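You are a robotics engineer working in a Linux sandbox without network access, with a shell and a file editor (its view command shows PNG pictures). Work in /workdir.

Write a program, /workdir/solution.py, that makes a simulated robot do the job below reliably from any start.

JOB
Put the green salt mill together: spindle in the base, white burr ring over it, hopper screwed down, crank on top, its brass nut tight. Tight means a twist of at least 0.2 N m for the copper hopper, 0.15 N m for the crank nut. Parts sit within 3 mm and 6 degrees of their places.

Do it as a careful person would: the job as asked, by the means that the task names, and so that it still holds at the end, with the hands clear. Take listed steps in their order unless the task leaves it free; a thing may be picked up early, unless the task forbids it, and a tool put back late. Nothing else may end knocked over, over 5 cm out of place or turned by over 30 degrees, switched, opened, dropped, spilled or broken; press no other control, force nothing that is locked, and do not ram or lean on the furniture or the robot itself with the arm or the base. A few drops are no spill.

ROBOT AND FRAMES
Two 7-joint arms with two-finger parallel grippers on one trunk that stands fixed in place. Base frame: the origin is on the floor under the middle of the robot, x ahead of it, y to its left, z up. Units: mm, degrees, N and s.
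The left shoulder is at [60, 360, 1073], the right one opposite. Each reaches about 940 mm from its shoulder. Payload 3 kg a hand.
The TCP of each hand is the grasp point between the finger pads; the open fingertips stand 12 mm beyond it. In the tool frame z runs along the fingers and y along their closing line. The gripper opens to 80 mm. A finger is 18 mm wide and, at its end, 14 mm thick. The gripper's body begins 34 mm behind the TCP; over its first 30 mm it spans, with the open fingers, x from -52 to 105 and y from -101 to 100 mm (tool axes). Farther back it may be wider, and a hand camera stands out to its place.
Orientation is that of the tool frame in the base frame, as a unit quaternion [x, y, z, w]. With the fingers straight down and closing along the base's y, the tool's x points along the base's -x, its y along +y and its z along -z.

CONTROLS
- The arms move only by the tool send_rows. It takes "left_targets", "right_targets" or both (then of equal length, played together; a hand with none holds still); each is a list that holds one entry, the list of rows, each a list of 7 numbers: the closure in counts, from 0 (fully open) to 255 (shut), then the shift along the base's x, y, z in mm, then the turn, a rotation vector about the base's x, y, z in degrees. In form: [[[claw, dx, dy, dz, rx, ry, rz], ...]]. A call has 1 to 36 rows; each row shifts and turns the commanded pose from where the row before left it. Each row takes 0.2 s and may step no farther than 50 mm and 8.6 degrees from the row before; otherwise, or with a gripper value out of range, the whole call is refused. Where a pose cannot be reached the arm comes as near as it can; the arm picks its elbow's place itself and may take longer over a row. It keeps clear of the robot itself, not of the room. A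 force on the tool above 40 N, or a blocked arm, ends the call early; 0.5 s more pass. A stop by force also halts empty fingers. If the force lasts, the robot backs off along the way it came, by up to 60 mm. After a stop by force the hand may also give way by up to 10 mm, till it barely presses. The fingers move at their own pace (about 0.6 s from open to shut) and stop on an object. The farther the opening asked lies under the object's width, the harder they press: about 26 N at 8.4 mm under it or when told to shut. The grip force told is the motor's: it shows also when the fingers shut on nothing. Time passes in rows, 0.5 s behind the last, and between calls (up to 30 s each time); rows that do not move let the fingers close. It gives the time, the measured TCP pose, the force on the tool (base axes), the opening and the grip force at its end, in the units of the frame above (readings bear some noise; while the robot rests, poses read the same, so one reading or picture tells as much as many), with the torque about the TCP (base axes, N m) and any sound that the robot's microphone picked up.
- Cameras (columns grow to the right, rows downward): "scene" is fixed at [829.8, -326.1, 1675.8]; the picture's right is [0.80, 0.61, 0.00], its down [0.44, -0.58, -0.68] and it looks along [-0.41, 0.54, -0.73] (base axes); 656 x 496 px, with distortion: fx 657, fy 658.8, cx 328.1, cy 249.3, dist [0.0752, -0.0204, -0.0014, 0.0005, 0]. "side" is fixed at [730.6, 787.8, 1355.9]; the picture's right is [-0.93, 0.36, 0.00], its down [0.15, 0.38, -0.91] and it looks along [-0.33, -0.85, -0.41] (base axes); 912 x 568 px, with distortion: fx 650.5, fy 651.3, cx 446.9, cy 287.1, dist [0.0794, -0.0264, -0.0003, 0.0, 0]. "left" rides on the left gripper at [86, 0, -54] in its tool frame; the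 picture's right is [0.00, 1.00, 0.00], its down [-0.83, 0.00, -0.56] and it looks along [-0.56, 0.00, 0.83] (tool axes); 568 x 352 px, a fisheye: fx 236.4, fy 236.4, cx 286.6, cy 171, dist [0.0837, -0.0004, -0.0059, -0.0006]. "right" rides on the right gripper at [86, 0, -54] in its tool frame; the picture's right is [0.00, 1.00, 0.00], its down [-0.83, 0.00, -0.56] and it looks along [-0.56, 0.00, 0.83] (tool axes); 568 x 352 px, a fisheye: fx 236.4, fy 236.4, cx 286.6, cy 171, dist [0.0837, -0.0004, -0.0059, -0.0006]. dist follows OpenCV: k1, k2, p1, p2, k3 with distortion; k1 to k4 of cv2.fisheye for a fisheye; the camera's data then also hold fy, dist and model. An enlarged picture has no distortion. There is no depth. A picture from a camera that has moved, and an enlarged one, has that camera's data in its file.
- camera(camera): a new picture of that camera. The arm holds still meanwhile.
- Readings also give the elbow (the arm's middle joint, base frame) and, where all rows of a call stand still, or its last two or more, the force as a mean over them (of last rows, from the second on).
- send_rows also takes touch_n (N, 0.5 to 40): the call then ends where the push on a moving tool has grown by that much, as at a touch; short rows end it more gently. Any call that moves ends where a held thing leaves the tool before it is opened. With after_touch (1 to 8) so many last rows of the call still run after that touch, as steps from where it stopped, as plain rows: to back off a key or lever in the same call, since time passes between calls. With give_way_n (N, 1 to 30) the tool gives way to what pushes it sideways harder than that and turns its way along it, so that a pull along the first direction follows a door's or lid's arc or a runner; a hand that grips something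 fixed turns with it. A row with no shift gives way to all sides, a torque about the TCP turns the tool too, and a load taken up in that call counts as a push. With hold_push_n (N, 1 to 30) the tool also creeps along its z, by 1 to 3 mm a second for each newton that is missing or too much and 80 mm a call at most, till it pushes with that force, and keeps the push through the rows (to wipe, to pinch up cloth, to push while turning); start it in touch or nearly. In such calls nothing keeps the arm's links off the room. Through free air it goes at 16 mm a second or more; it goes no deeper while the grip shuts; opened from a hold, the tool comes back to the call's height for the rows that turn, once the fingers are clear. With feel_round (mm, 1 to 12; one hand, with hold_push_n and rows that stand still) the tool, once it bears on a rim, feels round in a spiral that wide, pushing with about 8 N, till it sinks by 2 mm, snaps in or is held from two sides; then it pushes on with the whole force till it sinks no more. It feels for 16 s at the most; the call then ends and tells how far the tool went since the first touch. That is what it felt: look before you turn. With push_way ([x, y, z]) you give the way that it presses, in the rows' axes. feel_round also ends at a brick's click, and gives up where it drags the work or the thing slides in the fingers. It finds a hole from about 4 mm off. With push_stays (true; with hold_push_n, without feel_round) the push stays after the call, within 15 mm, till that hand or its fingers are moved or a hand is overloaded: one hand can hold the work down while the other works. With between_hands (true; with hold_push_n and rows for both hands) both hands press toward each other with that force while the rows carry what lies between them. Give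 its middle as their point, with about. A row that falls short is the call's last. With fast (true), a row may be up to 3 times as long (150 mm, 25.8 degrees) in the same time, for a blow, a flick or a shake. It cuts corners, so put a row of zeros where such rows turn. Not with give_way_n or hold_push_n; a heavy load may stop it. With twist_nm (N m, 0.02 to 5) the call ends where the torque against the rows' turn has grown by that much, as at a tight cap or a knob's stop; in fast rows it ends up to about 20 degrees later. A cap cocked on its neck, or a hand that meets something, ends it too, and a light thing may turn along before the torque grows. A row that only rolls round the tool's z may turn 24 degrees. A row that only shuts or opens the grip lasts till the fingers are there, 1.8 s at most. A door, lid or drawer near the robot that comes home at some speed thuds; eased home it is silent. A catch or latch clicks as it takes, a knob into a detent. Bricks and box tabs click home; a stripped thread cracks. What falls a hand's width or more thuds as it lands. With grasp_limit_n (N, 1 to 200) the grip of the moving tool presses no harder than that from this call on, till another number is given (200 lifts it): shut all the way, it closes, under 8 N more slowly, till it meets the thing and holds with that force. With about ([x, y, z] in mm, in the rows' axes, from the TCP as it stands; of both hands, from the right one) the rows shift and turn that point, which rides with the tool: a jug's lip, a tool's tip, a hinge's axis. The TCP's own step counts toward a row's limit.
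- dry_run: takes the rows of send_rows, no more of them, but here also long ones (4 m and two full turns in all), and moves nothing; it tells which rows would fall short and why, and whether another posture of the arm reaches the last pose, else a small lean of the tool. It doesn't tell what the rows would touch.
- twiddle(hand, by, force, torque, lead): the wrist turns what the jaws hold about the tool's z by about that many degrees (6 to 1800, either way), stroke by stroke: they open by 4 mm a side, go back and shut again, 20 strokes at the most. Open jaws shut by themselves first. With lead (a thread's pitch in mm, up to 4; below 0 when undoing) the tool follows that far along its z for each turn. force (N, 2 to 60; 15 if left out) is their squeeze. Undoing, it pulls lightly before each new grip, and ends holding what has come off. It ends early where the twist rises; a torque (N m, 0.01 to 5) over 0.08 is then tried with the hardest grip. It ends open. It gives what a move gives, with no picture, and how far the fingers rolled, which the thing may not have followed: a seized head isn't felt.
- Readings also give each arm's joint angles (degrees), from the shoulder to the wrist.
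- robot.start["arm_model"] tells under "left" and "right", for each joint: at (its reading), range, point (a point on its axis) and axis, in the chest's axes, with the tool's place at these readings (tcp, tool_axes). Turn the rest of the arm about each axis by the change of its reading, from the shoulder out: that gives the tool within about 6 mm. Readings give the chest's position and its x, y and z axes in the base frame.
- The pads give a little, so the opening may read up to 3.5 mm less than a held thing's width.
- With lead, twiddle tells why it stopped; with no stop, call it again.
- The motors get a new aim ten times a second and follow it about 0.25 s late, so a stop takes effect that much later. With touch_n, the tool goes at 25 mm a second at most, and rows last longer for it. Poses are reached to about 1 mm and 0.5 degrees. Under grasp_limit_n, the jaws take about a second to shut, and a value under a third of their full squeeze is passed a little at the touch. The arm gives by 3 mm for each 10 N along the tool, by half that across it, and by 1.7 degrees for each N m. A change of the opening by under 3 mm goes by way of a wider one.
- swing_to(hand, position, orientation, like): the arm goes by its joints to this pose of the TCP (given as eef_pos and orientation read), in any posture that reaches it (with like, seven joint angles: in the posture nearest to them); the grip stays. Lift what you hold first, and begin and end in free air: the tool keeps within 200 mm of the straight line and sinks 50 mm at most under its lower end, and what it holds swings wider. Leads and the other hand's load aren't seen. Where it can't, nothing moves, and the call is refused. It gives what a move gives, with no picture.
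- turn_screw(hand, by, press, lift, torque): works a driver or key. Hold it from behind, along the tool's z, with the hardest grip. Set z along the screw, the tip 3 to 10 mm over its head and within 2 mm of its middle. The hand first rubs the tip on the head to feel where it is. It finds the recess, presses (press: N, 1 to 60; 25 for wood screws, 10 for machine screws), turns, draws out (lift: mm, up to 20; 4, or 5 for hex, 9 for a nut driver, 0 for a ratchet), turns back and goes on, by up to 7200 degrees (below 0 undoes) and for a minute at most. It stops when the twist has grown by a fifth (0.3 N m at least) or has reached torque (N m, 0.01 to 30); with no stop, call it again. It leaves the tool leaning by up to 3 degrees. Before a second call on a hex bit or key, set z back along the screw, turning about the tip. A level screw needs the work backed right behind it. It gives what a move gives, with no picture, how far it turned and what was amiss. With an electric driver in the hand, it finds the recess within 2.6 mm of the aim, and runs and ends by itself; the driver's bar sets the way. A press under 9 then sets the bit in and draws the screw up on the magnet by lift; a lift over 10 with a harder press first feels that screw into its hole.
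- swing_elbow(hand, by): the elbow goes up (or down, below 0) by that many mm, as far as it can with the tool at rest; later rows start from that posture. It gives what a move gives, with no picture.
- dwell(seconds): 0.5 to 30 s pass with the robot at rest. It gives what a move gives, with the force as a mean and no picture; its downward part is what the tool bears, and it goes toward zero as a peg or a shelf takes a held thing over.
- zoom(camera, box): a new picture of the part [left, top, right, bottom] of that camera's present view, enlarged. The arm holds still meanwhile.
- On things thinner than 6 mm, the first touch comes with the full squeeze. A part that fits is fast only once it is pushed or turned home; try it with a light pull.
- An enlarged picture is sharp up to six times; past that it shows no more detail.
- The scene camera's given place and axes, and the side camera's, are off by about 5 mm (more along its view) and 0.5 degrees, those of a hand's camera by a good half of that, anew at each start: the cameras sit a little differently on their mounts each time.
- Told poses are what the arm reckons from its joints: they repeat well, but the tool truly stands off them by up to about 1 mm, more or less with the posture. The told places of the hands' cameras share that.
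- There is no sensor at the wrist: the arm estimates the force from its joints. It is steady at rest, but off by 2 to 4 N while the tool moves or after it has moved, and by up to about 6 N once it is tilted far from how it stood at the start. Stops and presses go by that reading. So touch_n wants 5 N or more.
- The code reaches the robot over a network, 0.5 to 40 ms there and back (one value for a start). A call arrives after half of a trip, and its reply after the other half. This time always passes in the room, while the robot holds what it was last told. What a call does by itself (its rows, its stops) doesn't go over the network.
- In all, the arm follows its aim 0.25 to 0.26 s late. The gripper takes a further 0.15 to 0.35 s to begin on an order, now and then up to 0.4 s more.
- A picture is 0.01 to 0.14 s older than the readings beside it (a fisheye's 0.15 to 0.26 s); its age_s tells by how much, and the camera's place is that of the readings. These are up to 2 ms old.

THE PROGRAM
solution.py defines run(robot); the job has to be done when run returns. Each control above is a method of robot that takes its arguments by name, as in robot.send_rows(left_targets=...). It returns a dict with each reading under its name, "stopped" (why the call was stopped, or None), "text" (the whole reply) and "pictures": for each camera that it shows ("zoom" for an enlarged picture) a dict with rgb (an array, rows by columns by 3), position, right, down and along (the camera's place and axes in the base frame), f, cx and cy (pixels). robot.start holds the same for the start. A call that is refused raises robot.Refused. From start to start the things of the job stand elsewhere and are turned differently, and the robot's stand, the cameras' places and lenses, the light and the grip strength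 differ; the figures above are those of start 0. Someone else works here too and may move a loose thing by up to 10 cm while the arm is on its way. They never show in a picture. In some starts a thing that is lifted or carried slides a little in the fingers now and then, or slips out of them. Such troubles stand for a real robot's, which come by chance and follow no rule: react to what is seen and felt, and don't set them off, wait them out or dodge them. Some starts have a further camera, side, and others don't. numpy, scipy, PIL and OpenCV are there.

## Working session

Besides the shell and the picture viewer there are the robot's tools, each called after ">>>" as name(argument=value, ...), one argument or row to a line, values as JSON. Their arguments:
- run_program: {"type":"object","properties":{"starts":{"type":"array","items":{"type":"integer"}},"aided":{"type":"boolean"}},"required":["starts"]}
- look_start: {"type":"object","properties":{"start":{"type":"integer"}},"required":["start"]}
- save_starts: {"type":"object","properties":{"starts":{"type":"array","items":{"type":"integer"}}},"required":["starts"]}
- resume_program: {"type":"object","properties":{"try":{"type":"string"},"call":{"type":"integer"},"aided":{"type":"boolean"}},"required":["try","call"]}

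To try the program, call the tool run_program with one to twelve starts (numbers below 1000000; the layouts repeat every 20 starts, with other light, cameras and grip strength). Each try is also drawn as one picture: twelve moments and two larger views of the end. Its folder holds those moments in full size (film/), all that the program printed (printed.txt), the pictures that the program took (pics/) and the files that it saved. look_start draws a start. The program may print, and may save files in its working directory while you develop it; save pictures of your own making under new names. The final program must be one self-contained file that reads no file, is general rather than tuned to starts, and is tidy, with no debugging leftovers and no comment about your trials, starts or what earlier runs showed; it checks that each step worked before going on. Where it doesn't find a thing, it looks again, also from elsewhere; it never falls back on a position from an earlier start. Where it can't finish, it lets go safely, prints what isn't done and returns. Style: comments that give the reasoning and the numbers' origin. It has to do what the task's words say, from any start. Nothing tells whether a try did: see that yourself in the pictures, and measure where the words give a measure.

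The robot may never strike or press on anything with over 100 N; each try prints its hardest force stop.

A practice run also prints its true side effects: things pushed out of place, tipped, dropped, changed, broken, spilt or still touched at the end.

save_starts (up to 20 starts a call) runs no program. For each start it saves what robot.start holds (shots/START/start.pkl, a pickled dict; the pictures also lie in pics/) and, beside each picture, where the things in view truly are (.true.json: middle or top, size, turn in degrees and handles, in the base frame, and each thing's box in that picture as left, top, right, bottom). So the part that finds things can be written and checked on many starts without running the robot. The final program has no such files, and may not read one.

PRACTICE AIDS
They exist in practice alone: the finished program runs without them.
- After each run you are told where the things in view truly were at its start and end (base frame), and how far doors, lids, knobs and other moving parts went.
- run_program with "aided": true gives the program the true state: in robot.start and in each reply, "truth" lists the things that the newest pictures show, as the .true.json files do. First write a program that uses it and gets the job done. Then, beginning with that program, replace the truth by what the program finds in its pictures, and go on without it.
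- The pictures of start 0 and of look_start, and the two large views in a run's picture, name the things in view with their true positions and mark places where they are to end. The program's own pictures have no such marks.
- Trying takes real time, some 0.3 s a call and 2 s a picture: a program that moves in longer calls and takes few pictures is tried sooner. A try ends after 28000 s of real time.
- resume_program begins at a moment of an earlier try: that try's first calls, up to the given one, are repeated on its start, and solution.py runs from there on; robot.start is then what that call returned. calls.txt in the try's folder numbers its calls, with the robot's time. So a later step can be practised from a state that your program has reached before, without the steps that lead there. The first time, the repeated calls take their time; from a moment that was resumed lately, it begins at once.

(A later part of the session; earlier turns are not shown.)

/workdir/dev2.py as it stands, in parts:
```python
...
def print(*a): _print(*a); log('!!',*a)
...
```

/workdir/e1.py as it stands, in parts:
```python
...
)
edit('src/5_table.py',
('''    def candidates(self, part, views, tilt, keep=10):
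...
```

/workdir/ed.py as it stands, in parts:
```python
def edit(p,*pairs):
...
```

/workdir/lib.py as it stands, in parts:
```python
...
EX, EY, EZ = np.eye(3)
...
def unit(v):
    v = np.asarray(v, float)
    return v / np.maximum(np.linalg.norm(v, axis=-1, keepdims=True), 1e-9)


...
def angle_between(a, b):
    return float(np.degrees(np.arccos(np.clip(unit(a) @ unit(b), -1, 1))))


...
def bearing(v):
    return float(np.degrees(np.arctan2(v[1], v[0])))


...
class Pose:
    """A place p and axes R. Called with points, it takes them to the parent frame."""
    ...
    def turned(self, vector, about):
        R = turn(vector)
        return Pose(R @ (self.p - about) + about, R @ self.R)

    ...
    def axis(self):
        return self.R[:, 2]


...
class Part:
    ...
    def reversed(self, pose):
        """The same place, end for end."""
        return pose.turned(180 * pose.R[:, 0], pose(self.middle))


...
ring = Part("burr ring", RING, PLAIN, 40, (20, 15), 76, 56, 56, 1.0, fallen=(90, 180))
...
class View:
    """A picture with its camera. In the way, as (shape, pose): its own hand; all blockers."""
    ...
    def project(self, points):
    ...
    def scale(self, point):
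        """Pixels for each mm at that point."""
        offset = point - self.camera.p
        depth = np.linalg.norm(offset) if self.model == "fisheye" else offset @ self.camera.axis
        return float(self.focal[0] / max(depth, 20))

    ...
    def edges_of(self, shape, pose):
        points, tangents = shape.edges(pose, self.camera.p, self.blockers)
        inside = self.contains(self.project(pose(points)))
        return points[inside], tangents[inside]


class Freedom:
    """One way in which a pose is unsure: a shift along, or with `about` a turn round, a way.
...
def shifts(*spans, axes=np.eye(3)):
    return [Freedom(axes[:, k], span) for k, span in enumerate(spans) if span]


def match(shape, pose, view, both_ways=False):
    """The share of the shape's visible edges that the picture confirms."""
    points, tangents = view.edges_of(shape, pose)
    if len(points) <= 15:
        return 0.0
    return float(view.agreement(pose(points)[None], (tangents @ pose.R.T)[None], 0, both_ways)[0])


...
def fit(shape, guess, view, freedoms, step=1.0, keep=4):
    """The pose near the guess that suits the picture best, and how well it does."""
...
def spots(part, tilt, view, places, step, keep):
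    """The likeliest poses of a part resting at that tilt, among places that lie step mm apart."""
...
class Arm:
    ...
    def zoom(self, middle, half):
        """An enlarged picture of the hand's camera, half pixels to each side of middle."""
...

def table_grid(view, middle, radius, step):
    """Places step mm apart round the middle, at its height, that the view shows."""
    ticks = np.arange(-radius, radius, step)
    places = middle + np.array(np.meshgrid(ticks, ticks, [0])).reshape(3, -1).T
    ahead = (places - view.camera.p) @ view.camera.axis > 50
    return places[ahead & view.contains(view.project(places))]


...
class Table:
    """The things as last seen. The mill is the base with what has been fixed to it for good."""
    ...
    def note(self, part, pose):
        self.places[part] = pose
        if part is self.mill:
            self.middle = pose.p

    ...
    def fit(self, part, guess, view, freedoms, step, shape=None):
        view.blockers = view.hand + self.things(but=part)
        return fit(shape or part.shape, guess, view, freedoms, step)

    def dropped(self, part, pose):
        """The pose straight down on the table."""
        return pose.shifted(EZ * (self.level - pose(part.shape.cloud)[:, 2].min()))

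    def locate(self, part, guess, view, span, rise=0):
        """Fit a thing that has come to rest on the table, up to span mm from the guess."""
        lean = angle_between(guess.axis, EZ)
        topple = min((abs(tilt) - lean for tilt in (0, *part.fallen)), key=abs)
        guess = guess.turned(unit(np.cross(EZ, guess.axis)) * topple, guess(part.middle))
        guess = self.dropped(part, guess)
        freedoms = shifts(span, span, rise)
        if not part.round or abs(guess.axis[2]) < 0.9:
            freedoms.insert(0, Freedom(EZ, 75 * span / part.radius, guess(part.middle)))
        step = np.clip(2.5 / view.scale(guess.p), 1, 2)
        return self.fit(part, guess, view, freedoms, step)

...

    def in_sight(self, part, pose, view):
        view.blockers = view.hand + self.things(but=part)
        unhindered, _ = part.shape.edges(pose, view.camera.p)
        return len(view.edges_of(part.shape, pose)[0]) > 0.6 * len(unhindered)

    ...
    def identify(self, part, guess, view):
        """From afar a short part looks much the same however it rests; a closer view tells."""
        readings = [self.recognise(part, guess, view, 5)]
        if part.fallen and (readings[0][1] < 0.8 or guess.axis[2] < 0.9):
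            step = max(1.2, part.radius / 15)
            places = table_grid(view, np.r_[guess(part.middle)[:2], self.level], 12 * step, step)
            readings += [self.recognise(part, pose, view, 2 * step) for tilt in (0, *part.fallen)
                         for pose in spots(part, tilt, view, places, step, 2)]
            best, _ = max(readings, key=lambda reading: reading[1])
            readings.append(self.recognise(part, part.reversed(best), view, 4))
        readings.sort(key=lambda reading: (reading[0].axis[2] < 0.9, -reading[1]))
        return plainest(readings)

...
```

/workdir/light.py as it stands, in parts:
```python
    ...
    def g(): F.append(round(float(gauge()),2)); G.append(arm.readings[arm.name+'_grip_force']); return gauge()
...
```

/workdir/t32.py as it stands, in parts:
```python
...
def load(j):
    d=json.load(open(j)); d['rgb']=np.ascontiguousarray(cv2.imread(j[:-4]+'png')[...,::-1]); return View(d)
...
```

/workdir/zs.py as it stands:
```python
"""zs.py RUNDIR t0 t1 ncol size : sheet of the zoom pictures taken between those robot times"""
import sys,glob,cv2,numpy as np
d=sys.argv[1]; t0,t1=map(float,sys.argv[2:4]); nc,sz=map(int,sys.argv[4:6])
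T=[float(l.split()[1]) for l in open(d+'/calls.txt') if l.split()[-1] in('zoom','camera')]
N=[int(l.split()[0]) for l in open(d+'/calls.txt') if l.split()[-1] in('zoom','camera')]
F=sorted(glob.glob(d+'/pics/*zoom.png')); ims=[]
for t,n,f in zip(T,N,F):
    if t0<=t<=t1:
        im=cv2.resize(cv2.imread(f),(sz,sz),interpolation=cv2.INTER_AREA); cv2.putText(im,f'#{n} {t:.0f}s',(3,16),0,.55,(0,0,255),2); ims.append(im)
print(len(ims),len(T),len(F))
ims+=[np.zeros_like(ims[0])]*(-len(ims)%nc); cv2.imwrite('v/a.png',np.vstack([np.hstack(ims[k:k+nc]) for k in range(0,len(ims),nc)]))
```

View /workdir/runs/080_start115/film.png

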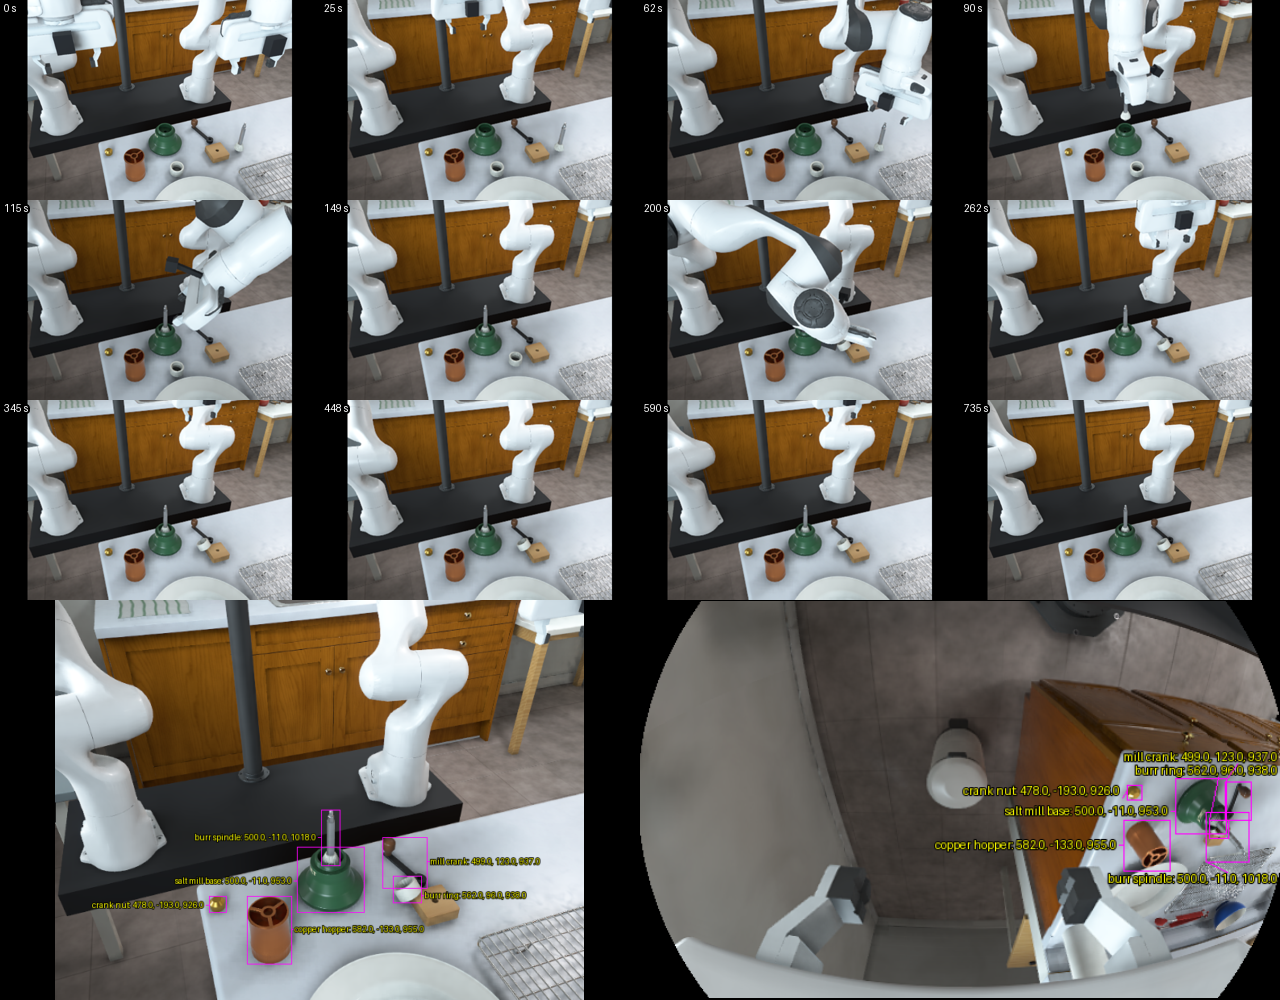

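```bash
cd /workdir && python3 zs.py runs/080_start115 190 400 5 320; cat src/3_vision.py | sed -n 1,294p
```

```text
33 107 107


# ---------------------------------------------------------------------------
# Seeing: shapes are matched to the edges of a picture. Only an edge's
# direction counts, so the light and the colour cast do not matter.
# ---------------------------------------------------------------------------

def sample(image, where):
    """The image's values at an (n, m, 2) array of pixel places; zero outside it."""
    where = np.asarray(where, np.float32)
    return np.vstack([cv2.remap(image, where[k:k + 30000], None, cv2.INTER_LINEAR)
                      for k in range(0, len(where), 30000)])


def camera_pose(picture):
    axes = np.array([picture["right"], picture["down"], picture["along"]], float).T
    return Pose(picture["position"], Rotation.from_matrix(axes).as_matrix())


class View:
    """A picture with its camera. In the way, as (shape, pose): its own hand; all blockers."""

    def __init__(self, picture):
        self.rgb = np.asarray(picture["rgb"])
        self.camera = camera_pose(picture)
        self.focal = np.array([picture["f"], picture.get("fy", picture["f"])], np.float32)
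        self.centre = np.array([picture["cx"], picture["cy"]], np.float32)
        self.model, self.dist = picture.get("model"), picture.get("dist")
        self.hand, self.blockers, self.tool = [], [], None
        # The root evens out the contrast of black, green and white parts.
        self.tones = np.sqrt(self.rgb.astype(np.float32) / 255 + 0.01)
        self._fields = {}

    def project(self, points):
        q = (np.asarray(points, np.float32) - self.camera.p.astype(np.float32)) \
            @ self.camera.R.astype(np.float32)
        xy = q[..., :2] / np.maximum(q[..., 2:], 1e-3)
        if self.model is not None:
            k = [float(v) for v in self.dist]
            r = np.maximum(np.linalg.norm(xy, axis=-1, keepdims=True), 1e-6)
            if self.model == "fisheye":
                a = np.arctan(r)
                xy = xy / r * a * np.polyval(k[::-1] + [1], a * a)
            else:
                r2, x, y = np.minimum(r * r, 2), xy[..., :1], xy[..., 1:]
                xy = xy * np.polyval([k[4], k[1], k[0], 1], r2) + np.concatenate(
                    [2 * k[2] * x * y + k[3] * (r2 + 2 * x * x),
                     2 * k[3] * x * y + k[2] * (r2 + 2 * y * y)], axis=-1)
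        return xy * self.focal + self.centre

    def contains(self, pixels, margin=3):
        return ((pixels >= margin) & (pixels < np.array(self.rgb.shape[1::-1]) - margin)).all(-1)

    def scale(self, point):
        """Pixels for each mm at that point."""
        offset = point - self.camera.p
        depth = np.linalg.norm(offset) if self.model == "fisheye" else offset @ self.camera.axis
        return float(self.focal[0] / max(depth, 20))

    def normals(self, points, tangents):
        along = self.project(points + 0.25 * tangents) - self.project(points - 0.25 * tangents)
        return unit(along)[..., ::-1] * (-1, 1)

    def field(self, spread):
        """Edge directions as doubled angles, of length up to 1, smeared over spread pixels."""
        spread = 2 ** (round(2 * np.log2(spread)) / 2) if spread > 0.8 else 0
        if 0 not in self._fields:
            smooth = cv2.GaussianBlur(self.tones, (0, 0), 0.9)
            gx = cv2.Sobel(smooth, cv2.CV_32F, 1, 0) / 8
            gy = cv2.Sobel(smooth, cv2.CV_32F, 0, 1) / 8
            power = (gx * gx + gy * gy).sum(2)
            # Most of any picture is blank, so the median is its grain.
            grain = 6 * np.median(power) + 1e-5
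            self._fields[0] = (np.dstack([(gx * gx - gy * gy).sum(2), (2 * gx * gy).sum(2)])
                               / (power + grain)[..., None]).astype(np.float32)
        if spread not in self._fields:
            self._fields[spread] = cv2.GaussianBlur(self._fields[0], (0, 0), spread)
        return self._fields[spread]

    def roughness(self):
        """0 where the picture is blank or softly shaded, up to 1 on the edges of things."""
        smooth = cv2.GaussianBlur(self.tones, (0, 0), 1.2)
        slope = np.hypot(*(cv2.Sobel(smooth, cv2.CV_32F, k, 1 - k) / 8 for k in (0, 1))).max(2)
        return np.clip((slope - 3 * np.median(slope) - 0.001) / 0.005, 0, 1)

    def paleness(self):
        """1 where the picture is about as light as the white table top."""
        light = cv2.GaussianBlur(self.tones.min(2), (0, 0), 2)
        return (light > 0.78 * np.percentile(light, 88)).astype(np.float32)

    def bareness(self):
        """1 on the blank table top; the plate is as pale, but 0.08 warmer in log(red / blue)."""
        blank = self.paleness() * (1 - self.roughness())
        warmth = cv2.GaussianBlur(2 * np.log(self.tones[..., 0] / self.tones[..., 2]), (0, 0), 4)
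        return blank * (warmth < np.percentile(warmth[blank >= blank.max()], 25) + 0.05)

    def around(self, image, points, mm):
        """An image's mean within about mm of the points."""
        spread = mm * self.scale(points.mean(0))
        return sample(cv2.GaussianBlur(image, (0, 0), spread), self.project(points)[:, None])[:, 0]

    def agreement(self, points, tangents, slack=0.0, both_ways=False):
        """For n sets of m edge points: how well the picture's edges run along them, -1 to 1.

        A shape whose edges mostly run one way also agrees with any stripes, such as the bars
        of a rack. both_ways judges those edges and the crosswise ones apart; the worse counts half.
        """
        x, y = np.moveaxis(self.normals(points, tangents), -1, 0)
        wanted = np.dstack([x * x - y * y, 2 * x * y])
        field = self.field(slack * self.scale(points.reshape(-1, 3).mean(0)))
        agreed = (sample(field, self.project(points)) * wanted).sum(2)
        if not both_ways:
            return agreed.mean(1)
        along = (wanted * unit(wanted.mean(1, keepdims=True))).sum(2)
        means = [(agreed * w).sum(1) / (w.sum(1) + 1e-6) for w in (1 + along, 1 - along)]
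        return (agreed.mean(1) + np.minimum(*means)) / 2

    def nearest_edges(self, pixels, normals, reach):
        """Offset along each normal to the best edge within reach pixels, and its weight."""
        steps = np.arange(-reach - 1, reach + 1.01, 0.5)
        if "smooth" not in self._fields:
            self._fields["smooth"] = cv2.GaussianBlur(self.tones, (0, 0), 1.0)
        values = sample(self._fields["smooth"], pixels[:, None] + steps[:, None] * normals[:, None])
        slope, steps = np.linalg.norm(values[:, 2:] - values[:, :-2], axis=2), steps[1:-1]
        inner = slope[:, 1:-1]
        peaks = inner * ((inner >= slope[:, 2:]) & (inner > slope[:, :-2]))
        best = (peaks * np.exp(-0.5 * (steps[1:-1] / reach) ** 2)).argmax(1)
        rows = np.arange(len(pixels))
        a, b, c = slope[rows, best], slope[rows, best + 1], slope[rows, best + 2]
        vertex = 0.25 * (a - c) / np.minimum(a - 2 * b + c, -1e-9)
        offset = steps[best + 1] + np.clip(vertex, -0.5, 0.5)
        there = sample(self.field(0), (pixels + offset[:, None] * normals)[:, None])[:, 0]
        along = (there[:, 0] * (normals[:, 0] ** 2 - normals[:, 1] ** 2)
                 + there[:, 1] * 2 * normals[:, 0] * normals[:, 1])
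        return offset, np.clip(along, 0, 1) ** 2 * (peaks[rows, best] > 0)

    def edges_of(self, shape, pose):
        points, tangents = shape.edges(pose, self.camera.p, self.blockers)
        inside = self.contains(self.project(pose(points)))
        return points[inside], tangents[inside]


class Freedom:
    """One way in which a pose is unsure: a shift along, or with `about` a turn round, a way.

    span is how far to search on either side; the fit takes half of it as the likely error.
    """

    def __init__(self, way, span, about=None):
        self.way, self.span, self.about = unit(way), span, about

    def moved(self, pose, by):
        if self.about is None:
            return pose.shifted(self.way * by)
        return pose.turned(self.way * by, self.about)

    def rate(self, points):
        if self.about is None:
            return np.tile(self.way, (len(points), 1))
        return np.cross(self.way, points - self.about) * np.pi / 180


def shifts(*spans, axes=np.eye(3)):
    return [Freedom(axes[:, k], span) for k, span in enumerate(spans) if span]


def match(shape, pose, view, both_ways=False):
    """The share of the shape's visible edges that the picture confirms."""
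    points, tangents = view.edges_of(shape, pose)
    if len(points) <= 15:
        return 0.0
    return float(view.agreement(pose(points)[None], (tangents @ pose.R.T)[None], 0, both_ways)[0])


def scan(shape, pose, view, freedoms, step, keep):
    """The best poses on a grid whose neighbours lie about step mm apart."""
    points, tangents = (v[::1 + len(v) // 150] for v in view.edges_of(shape, pose))
    if not len(points):
        return [pose]
    R, p, sizes = pose.R[None], pose.p[None], []
    for freedom in freedoms:
        speed = np.sqrt((freedom.rate(pose(points)) ** 2).sum(1).mean())
        n = int(round(freedom.span * speed / step))
        moves = [freedom.moved(Pose(), by)
                 for by in np.linspace(-1, 1, 2 * n + 1) * freedom.span * (n > 0)]
        turns, places = np.array([m.R for m in moves]), np.array([m.p for m in moves])
        p = (np.einsum("mij,nj->nmi", turns, p) + places).reshape(-1, 3)
        R = np.einsum("mij,njk->nmik", turns, R).reshape(-1, 3, 3)
        sizes.append(len(moves))
    score = np.zeros(len(p))
    for k in range(0, len(p), 4000):
        axes = R[k:k + 4000].transpose(0, 2, 1)
        score[k:k + 4000] = view.agreement(points @ axes + p[k:k + 4000, None], tangents @ axes,
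                                           0.6 * step)
    cells = np.array(np.unravel_index(np.arange(len(p)), sizes)).T
    best = []
    while len(best) < keep and np.isfinite(score.max()):
        k = score.argmax()
        best.append(Pose(p[k], R[k]))
        score[np.abs(cells - cells[k]).max(1) <= 1] = -np.inf
    return best


def refine(shape, pose, view, freedoms, reach):
    """Draw the shape's edges onto the nearest picture edges, from reach mm down to 0.3."""
    total = np.zeros(len(freedoms))
    likely = np.diag([2 / freedom.span for freedom in freedoms])
    own_points, tangents = view.edges_of(shape, pose)
    for width in np.geomspace(max(reach, 0.3), 0.3, 5) if len(own_points) >= 5 else ():
        points = pose(own_points)
        scale = view.scale(points.mean(0))
        pixels, normals = view.project(points), view.normals(points, tangents @ pose.R.T)
        offsets, weights = view.nearest_edges(pixels, normals, max(2, round(width * scale)))
        noise = max(0.6, 0.25 * width * scale)
        rates = np.array([((view.project(points + 0.1 * freedom.rate(points)) - pixels)
                           * normals).sum(1) * 10 for freedom in freedoms]).T / noise
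        offsets, move = offsets / noise, np.zeros(len(freedoms))
        for _ in range(8):
            # Neighbouring points err alike, so each counts as a tenth of a measurement.
            w = np.sqrt(0.1 * weights / (1 + (rates @ move - offsets) ** 2))
            move = np.linalg.lstsq(np.vstack([rates * w[:, None], likely]),
                                   np.r_[offsets * w, -likely @ total], rcond=None)[0]
        for freedom, by in zip(freedoms, move):
            pose = freedom.moved(pose, by)
        total += move
    return pose


def fit(shape, guess, view, freedoms, step=1.0, keep=4):
    """The pose near the guess that suits the picture best, and how well it does."""
    poses = [refine(shape, pose, view, freedoms, step)
             for pose in scan(shape, guess, view, freedoms, step, keep)]
    pose = max(poses, key=lambda pose: match(shape, pose, view))
    pose = refine(shape, pose, view, freedoms, 0.4)
    return pose, match(shape, pose, view)


def plainest(fits):
    """Of fits with ever more freedom, the first one that no later one clearly beats.

    One picture tells distance poorly, so a free fit can gain a little by going far astray.
    """
    best = None
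    for pose, score in fits:
        if best is None or score > best[1] + 0.07:
            best = pose, score
    return best


def spots(part, tilt, view, places, step, keep):
    """The likeliest poses of a part resting at that tilt, among places that lie step mm apart."""
    if not len(places):
        return []
    shape, rest, is_round = part.shape, part.resting(tilt), part.round and tilt % 180 == 0
    # Counted from the direction to the camera, a shape looks much the same at all places.
    away = turn(EZ * np.degrees(np.arctan2(*(places - view.camera.p).T[1::-1]))[:, None])
    typical = np.argsort(np.linalg.norm(places - view.camera.p, axis=1))[len(places) // 2]
    reach = np.sqrt((rest(shape.cloud)[:, :2] ** 2).sum(1).mean())
    spins = [0] if is_round else np.linspace(0, 360, int(2 * np.pi * reach / step), False)
    models = [Pose(R=turn(EZ * spin)) @ rest for spin in spins]
    scores = []
    for model in models:
        points, tangents = shape.edges(Pose(places[typical], away[typical]) @ model, view.camera.p)
        some = slice(None, None, 1 + len(points) // (90 if is_round else 60))
        axes = away.transpose(0, 2, 1)
        scores.append(view.agreement(model(points[some]) @ axes + places[:, None],
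                                     tangents[some] @ model.R.T @ axes, 0.5 * step, True))
    score, spin = np.max(scores, axis=0), np.argmax(scores, axis=0)
    best = []
    while len(best) < keep and score.max() > 0:
        k = score.argmax()
        best.append(Pose(places[k], away[k]) @ models[spin[k]])
        score[np.linalg.norm(places - places[k], axis=1) < 12] = 0
    return best


def tint_of(shape, pose, view):
    """The shape's colour against that of the table round it."""
    points = shape.cloud[::1 + len(shape.cloud) // 300]
    points = pose(points[~shape.hides(points, pose.inverse()(view.camera.p))])
    middle = np.r_[points.mean(0)[:2], points[:, 2].min()]
    around = np.array([middle + r * heading(a) for a in range(0, 360, 10) for r in (45, 70, 95)])
    colours = []
    for where in view.project(points), view.project(around):
        where = where[view.contains(where)].astype(int)
        colours.append(np.log(view.rgb[where[:, 1], where[:, 0]] + 8.0).reshape(-1, 3))
    if min(map(len, colours)) < 3:
        return np.full(2, np.inf)
    # The table is the brighter half of the surroundings; the rest is shadow, floor or things.
    table = colours[1][colours[1].sum(1) >= np.median(colours[1].sum(1))]
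    own, white = (np.median(c[:, [0, 2]] - c[:, [1]], axis=0) for c in (colours[0], table))
    return own - white
```

View /workdir/v/a.png

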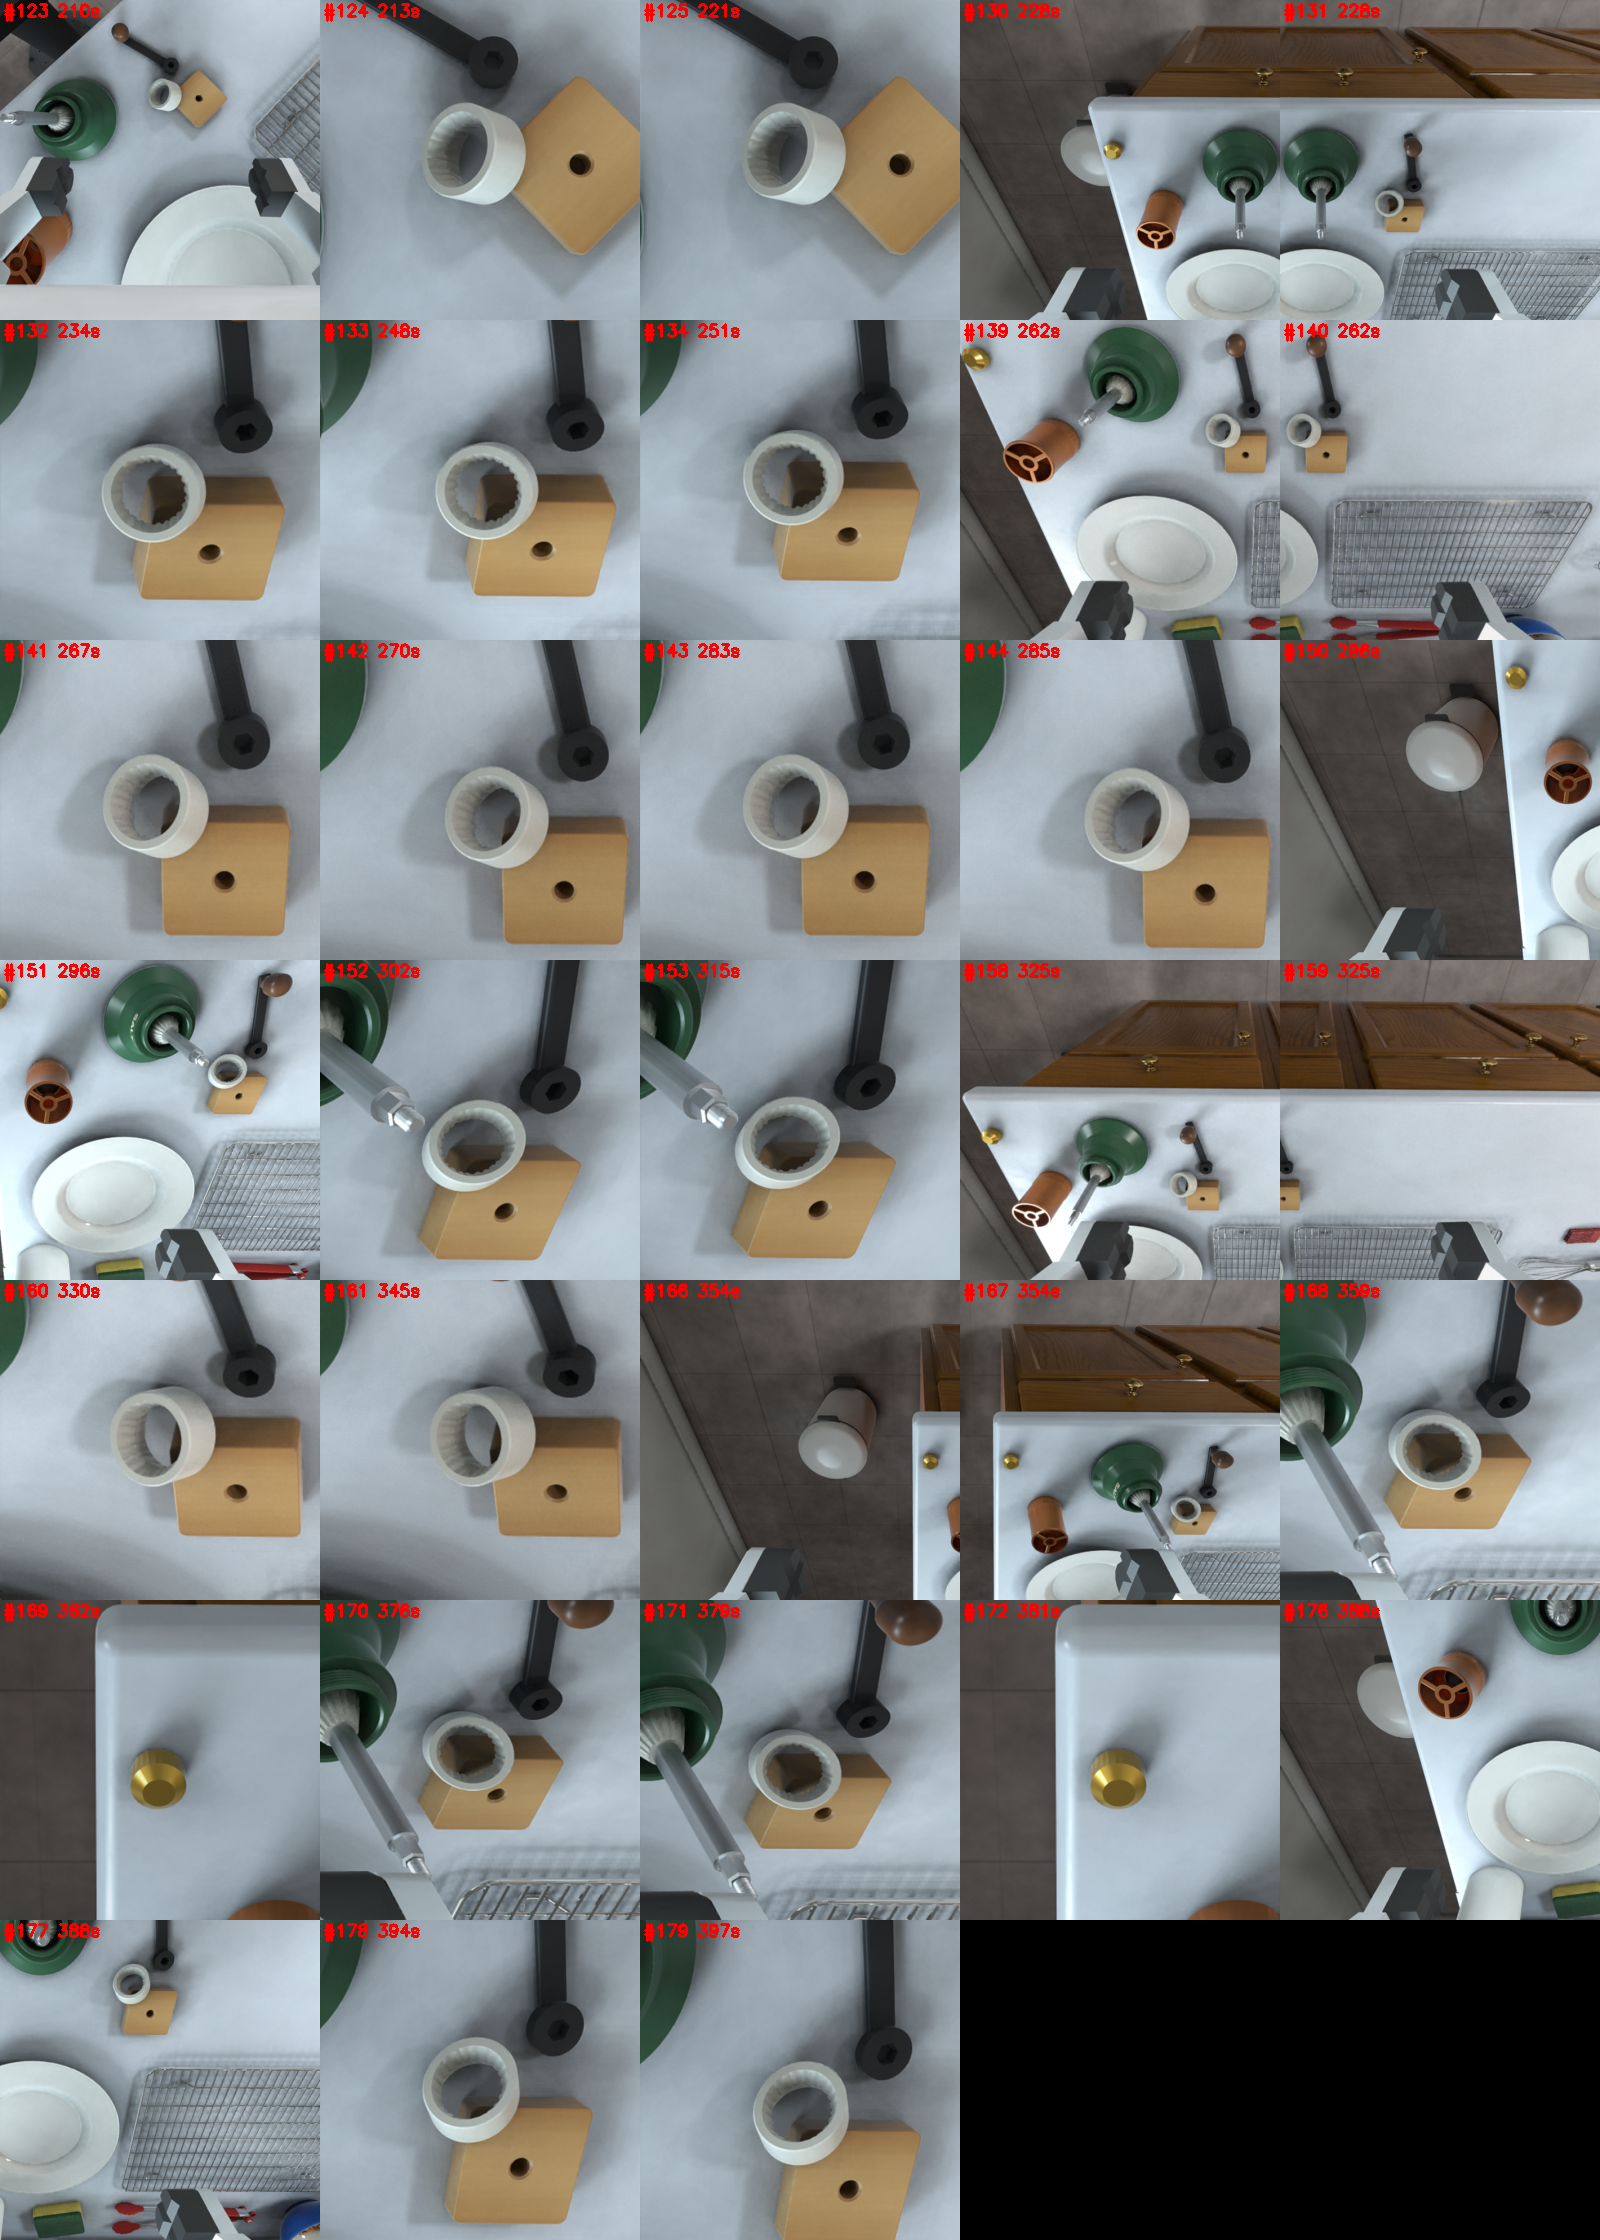

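```bash
cd /workdir && cp -r src src_080 && python3 - <<'EOF'
from ed import edit
s=open('src/5_table.py').read()
a=s.index("    def locate(self, part"); b=s.index("    def in_sight(self")
s=s[:a]+'''    def locate(self, part, guess, view, span, rise=0, both_ways=False):
        """Fit a thing that has come to rest on the table, up to span mm from the guess.

        From a slant it has toppled, unless it leans on something. That fit has more freedom
        to agree by chance, so it counts for less.
        """
        lean, hinge = angle_between(guess.axis, EZ), unit(np.cross(EZ, guess.axis))
        topple = min((abs(tilt) - lean for tilt in (0, *part.fallen)), key=abs)
        step, fits = np.clip(2.5 / view.scale(guess.p), 1, 2), []
        for leans in (False, True) if abs(topple) > 12 else (False,):
            pose = guess if leans else guess.turned(hinge * topple, guess(part.middle))
            pose = self.dropped(part, pose)
            freedoms = [Freedom(hinge, 12, pose(part.middle))] if leans else []
            if not part.round or abs(pose.axis[2]) < 0.99:
                freedoms.append(Freedom(EZ, 75 * span / part.radius, pose(part.middle)))
            pose, _ = self.fit(part, pose, view, freedoms + shifts(span, span, rise), step)
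            fits.append((pose, match(part.shape, pose, view, both_ways) - 0.12 * leans))
        return max(fits, key=lambda reading: reading[1])

    def recognise(self, part, guess, view, span):
        """The same, for a thing that may not be there at all."""
        return self.locate(part, guess, view, span, both_ways=True)

'''+s[b:]
open('src/5_table.py','w').write(s)
edit('src/5_table.py',("""            readings += [self.recognise(part, pose, view, 2 * step) for tilt in (0, *part.fallen)
                         for pose in spots(part, tilt, view, places, step, 2)]
""","""            for tilts, keep in ((0, *part.fallen), 2), (SLANTS, 1):
                if tilts is not SLANTS or max(score for _, score in readings) < 0.65:
                    readings += [self.recognise(part, pose, view, 2 * step) for tilt in tilts
                                 for pose in spots(part, tilt, view, places, step, keep)]
"""),
("""def table_grid(view""","""SLANTS = (25, 45, 65, 115, 135, 155)    # tilts tried for a part that may lean on something


def table_grid(view"""))
EOF
./build.sh; cat > prop.py <<'EOF'
import json,glob,time,cv2,numpy as np,lib
from lib import *
d='runs/080_start115'
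N=[int(l.split()[0]) for l in open(d+'/calls.txt') if l.split()[-1] in('zoom','camera')]
F=dict(zip(N,sorted(glob.glob(d+'/pics/*zoom.png'))))
ims=[]
for n in (124,132,141,152,160,168,178,179):
    f=F[n]; p=json.load(open(f[:-3]+'json')); p['rgb']=cv2.imread(f)[...,::-1].copy()
    v=View(p); t=Table(); t.note(t.mill,Pose((500,-11,918)))
    c=v.camera; g=c.p+c.axis*(929-c.p[2])/c.axis[2]; g[2]=918
    t0=time.time(); pose,s=t.identify(ring,Pose(g),v)
    print(n,round(s,2),pose(ring.middle).round(0),'lean',round(angle_between(pose.axis,EZ)),'bear',round(bearing(pose.axis)),round(time.time()-t0,1),'s',flush=True)
    t0=time.time(); p2,s2=t.locate(ring,pose,v,6,rise=1.5); p3,s3=t.locate(ring,ring.reversed(pose),v,3,rise=1); print('    ',round(s2,2),round(s3,2),round(time.time()-t0,1))
    im=cv2.imread(f)
    for q in v.project(pose(v.edges_of(ring.shape,pose)[0])): cv2.circle(im,tuple(int(x) for x in q),1,(0,0,255),-1)
    ims.append(cv2.resize(im,(400,400),interpolation=cv2.INTER_AREA))
cv2.imwrite('v/a.png',np.vstack([np.hstack(ims[:4]),np.hstack(ims[4:])]))
EOF
cat runs/080_start115/pics/150_zoom.json | head -c 600; timeout 300 python3 prop.py
```

```text
{"position": [581.0, 67.5, 1246.6], "right": [0.707, 0.7073, 0.0005], "down": [0.7012, -0.701, -0.1301], "along": [-0.0917, 0.0923, -0.9915], "f": 1307.3, "cx": 246.5, "cy": 237.2, "age_s": 0.217}124 0.72 [563.  94. 939.] lean 40 bear -145 6.2 s
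     0.73 0.66 2.3
132 0.0 [525. -14. 929.] lean 0 bear 0 0.1 s
     0.0 0.0 0.1
141 0.0 [674. 118. 929.] lean 0 bear 0 0.1 s
     0.0 0.0 0.1
152 0.0 [ 674. -144.  929.] lean 0 bear 0 0.1 s
     0.0 0.0 0.1
160 0.0 [475. 189. 929.] lean 0 bear 0 0.1 s
     0.0 0.0 0.1
168 0.0 [ 471. -211.  929.] lean 0 bear 0 0.1 s
     0.0 0.0 0.1
178 0.0 [732. -12. 929.] lean 0 bear 0 0.1 s
     0.0 0.0 0.1
179 0.0 [732. -12. 929.] lean 0 bear 0 0.1 s
     0.0 0.0 0.1
```

View /workdir/v/a.png

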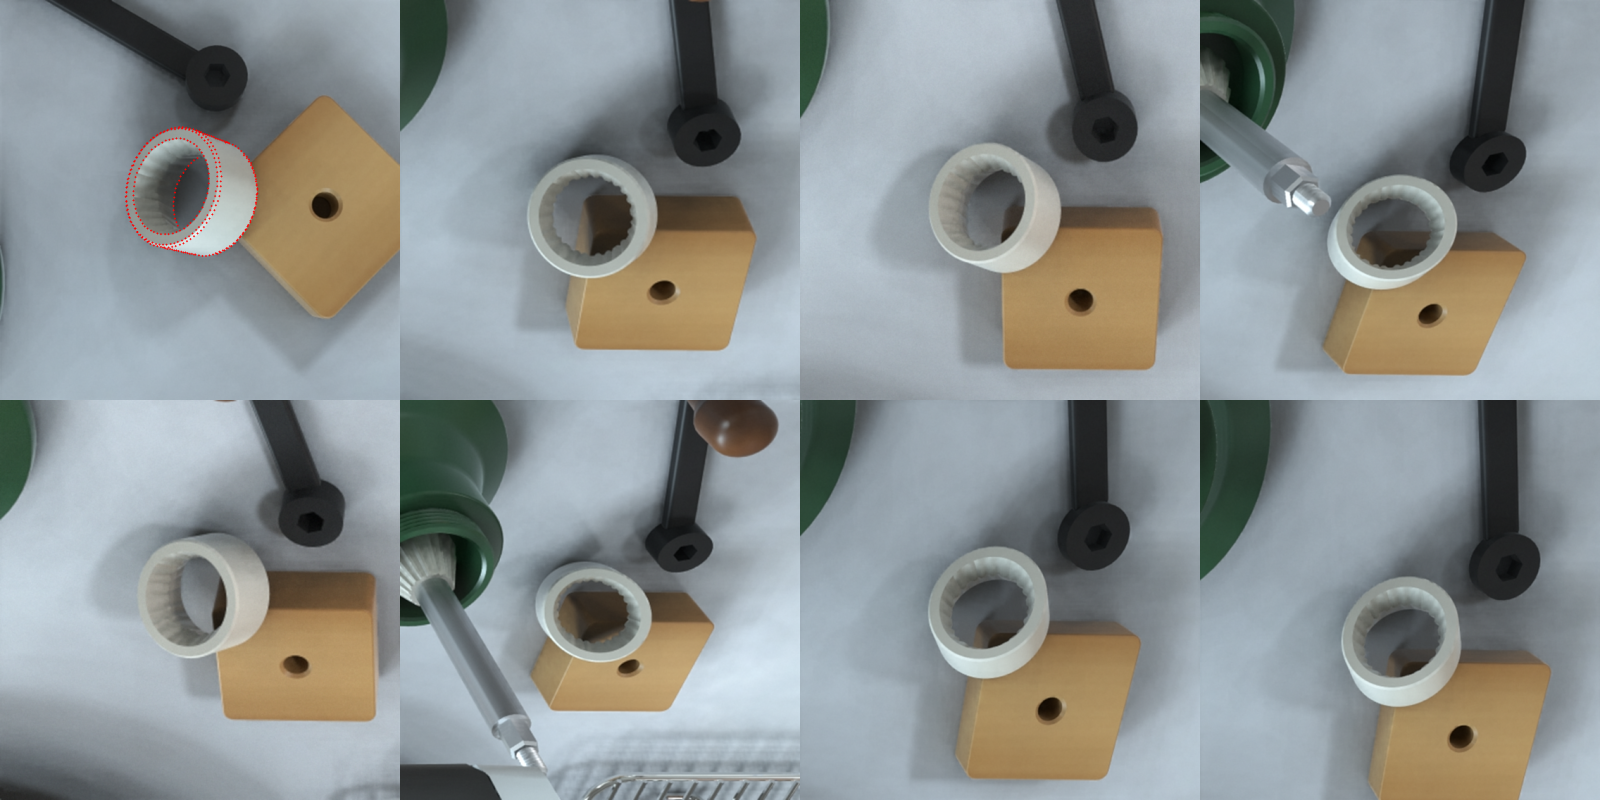

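```bash
cd /workdir && sed -i 's/^    c=v.camera; g=.*/    g=np.array([560,90,918.])/' prop.py && timeout 300 python3 prop.py
```

```text
124 0.72 [563.  94. 939.] lean 40 bear -145 6.2 s
     0.73 0.66 2.2
132 0.72 [565.  94. 939.] lean 40 bear -145 6.3 s
     0.73 0.67 3.0
141 0.59 [564.  98. 939.] lean 41 bear -145 6.4 s
     0.74 0.6 2.7
152 0.79 [565.  94. 939.] lean 40 bear -145 6.6 s
     0.79 0.69 3.1
160 0.67 [563.  98. 936.] lean 40 bear -144 6.4 s
     0.69 0.54 2.5
168 0.71 [566.  94. 939.] lean 40 bear -145 6.6 s
     0.73 0.65 2.7
178 0.75 [565.  95. 939.] lean 41 bear -145 6.7 s
     0.76 0.67 2.1
179 0.75 [565.  96. 939.] lean 40 bear -145 6.5 s
     0.76 0.67 2.2
```

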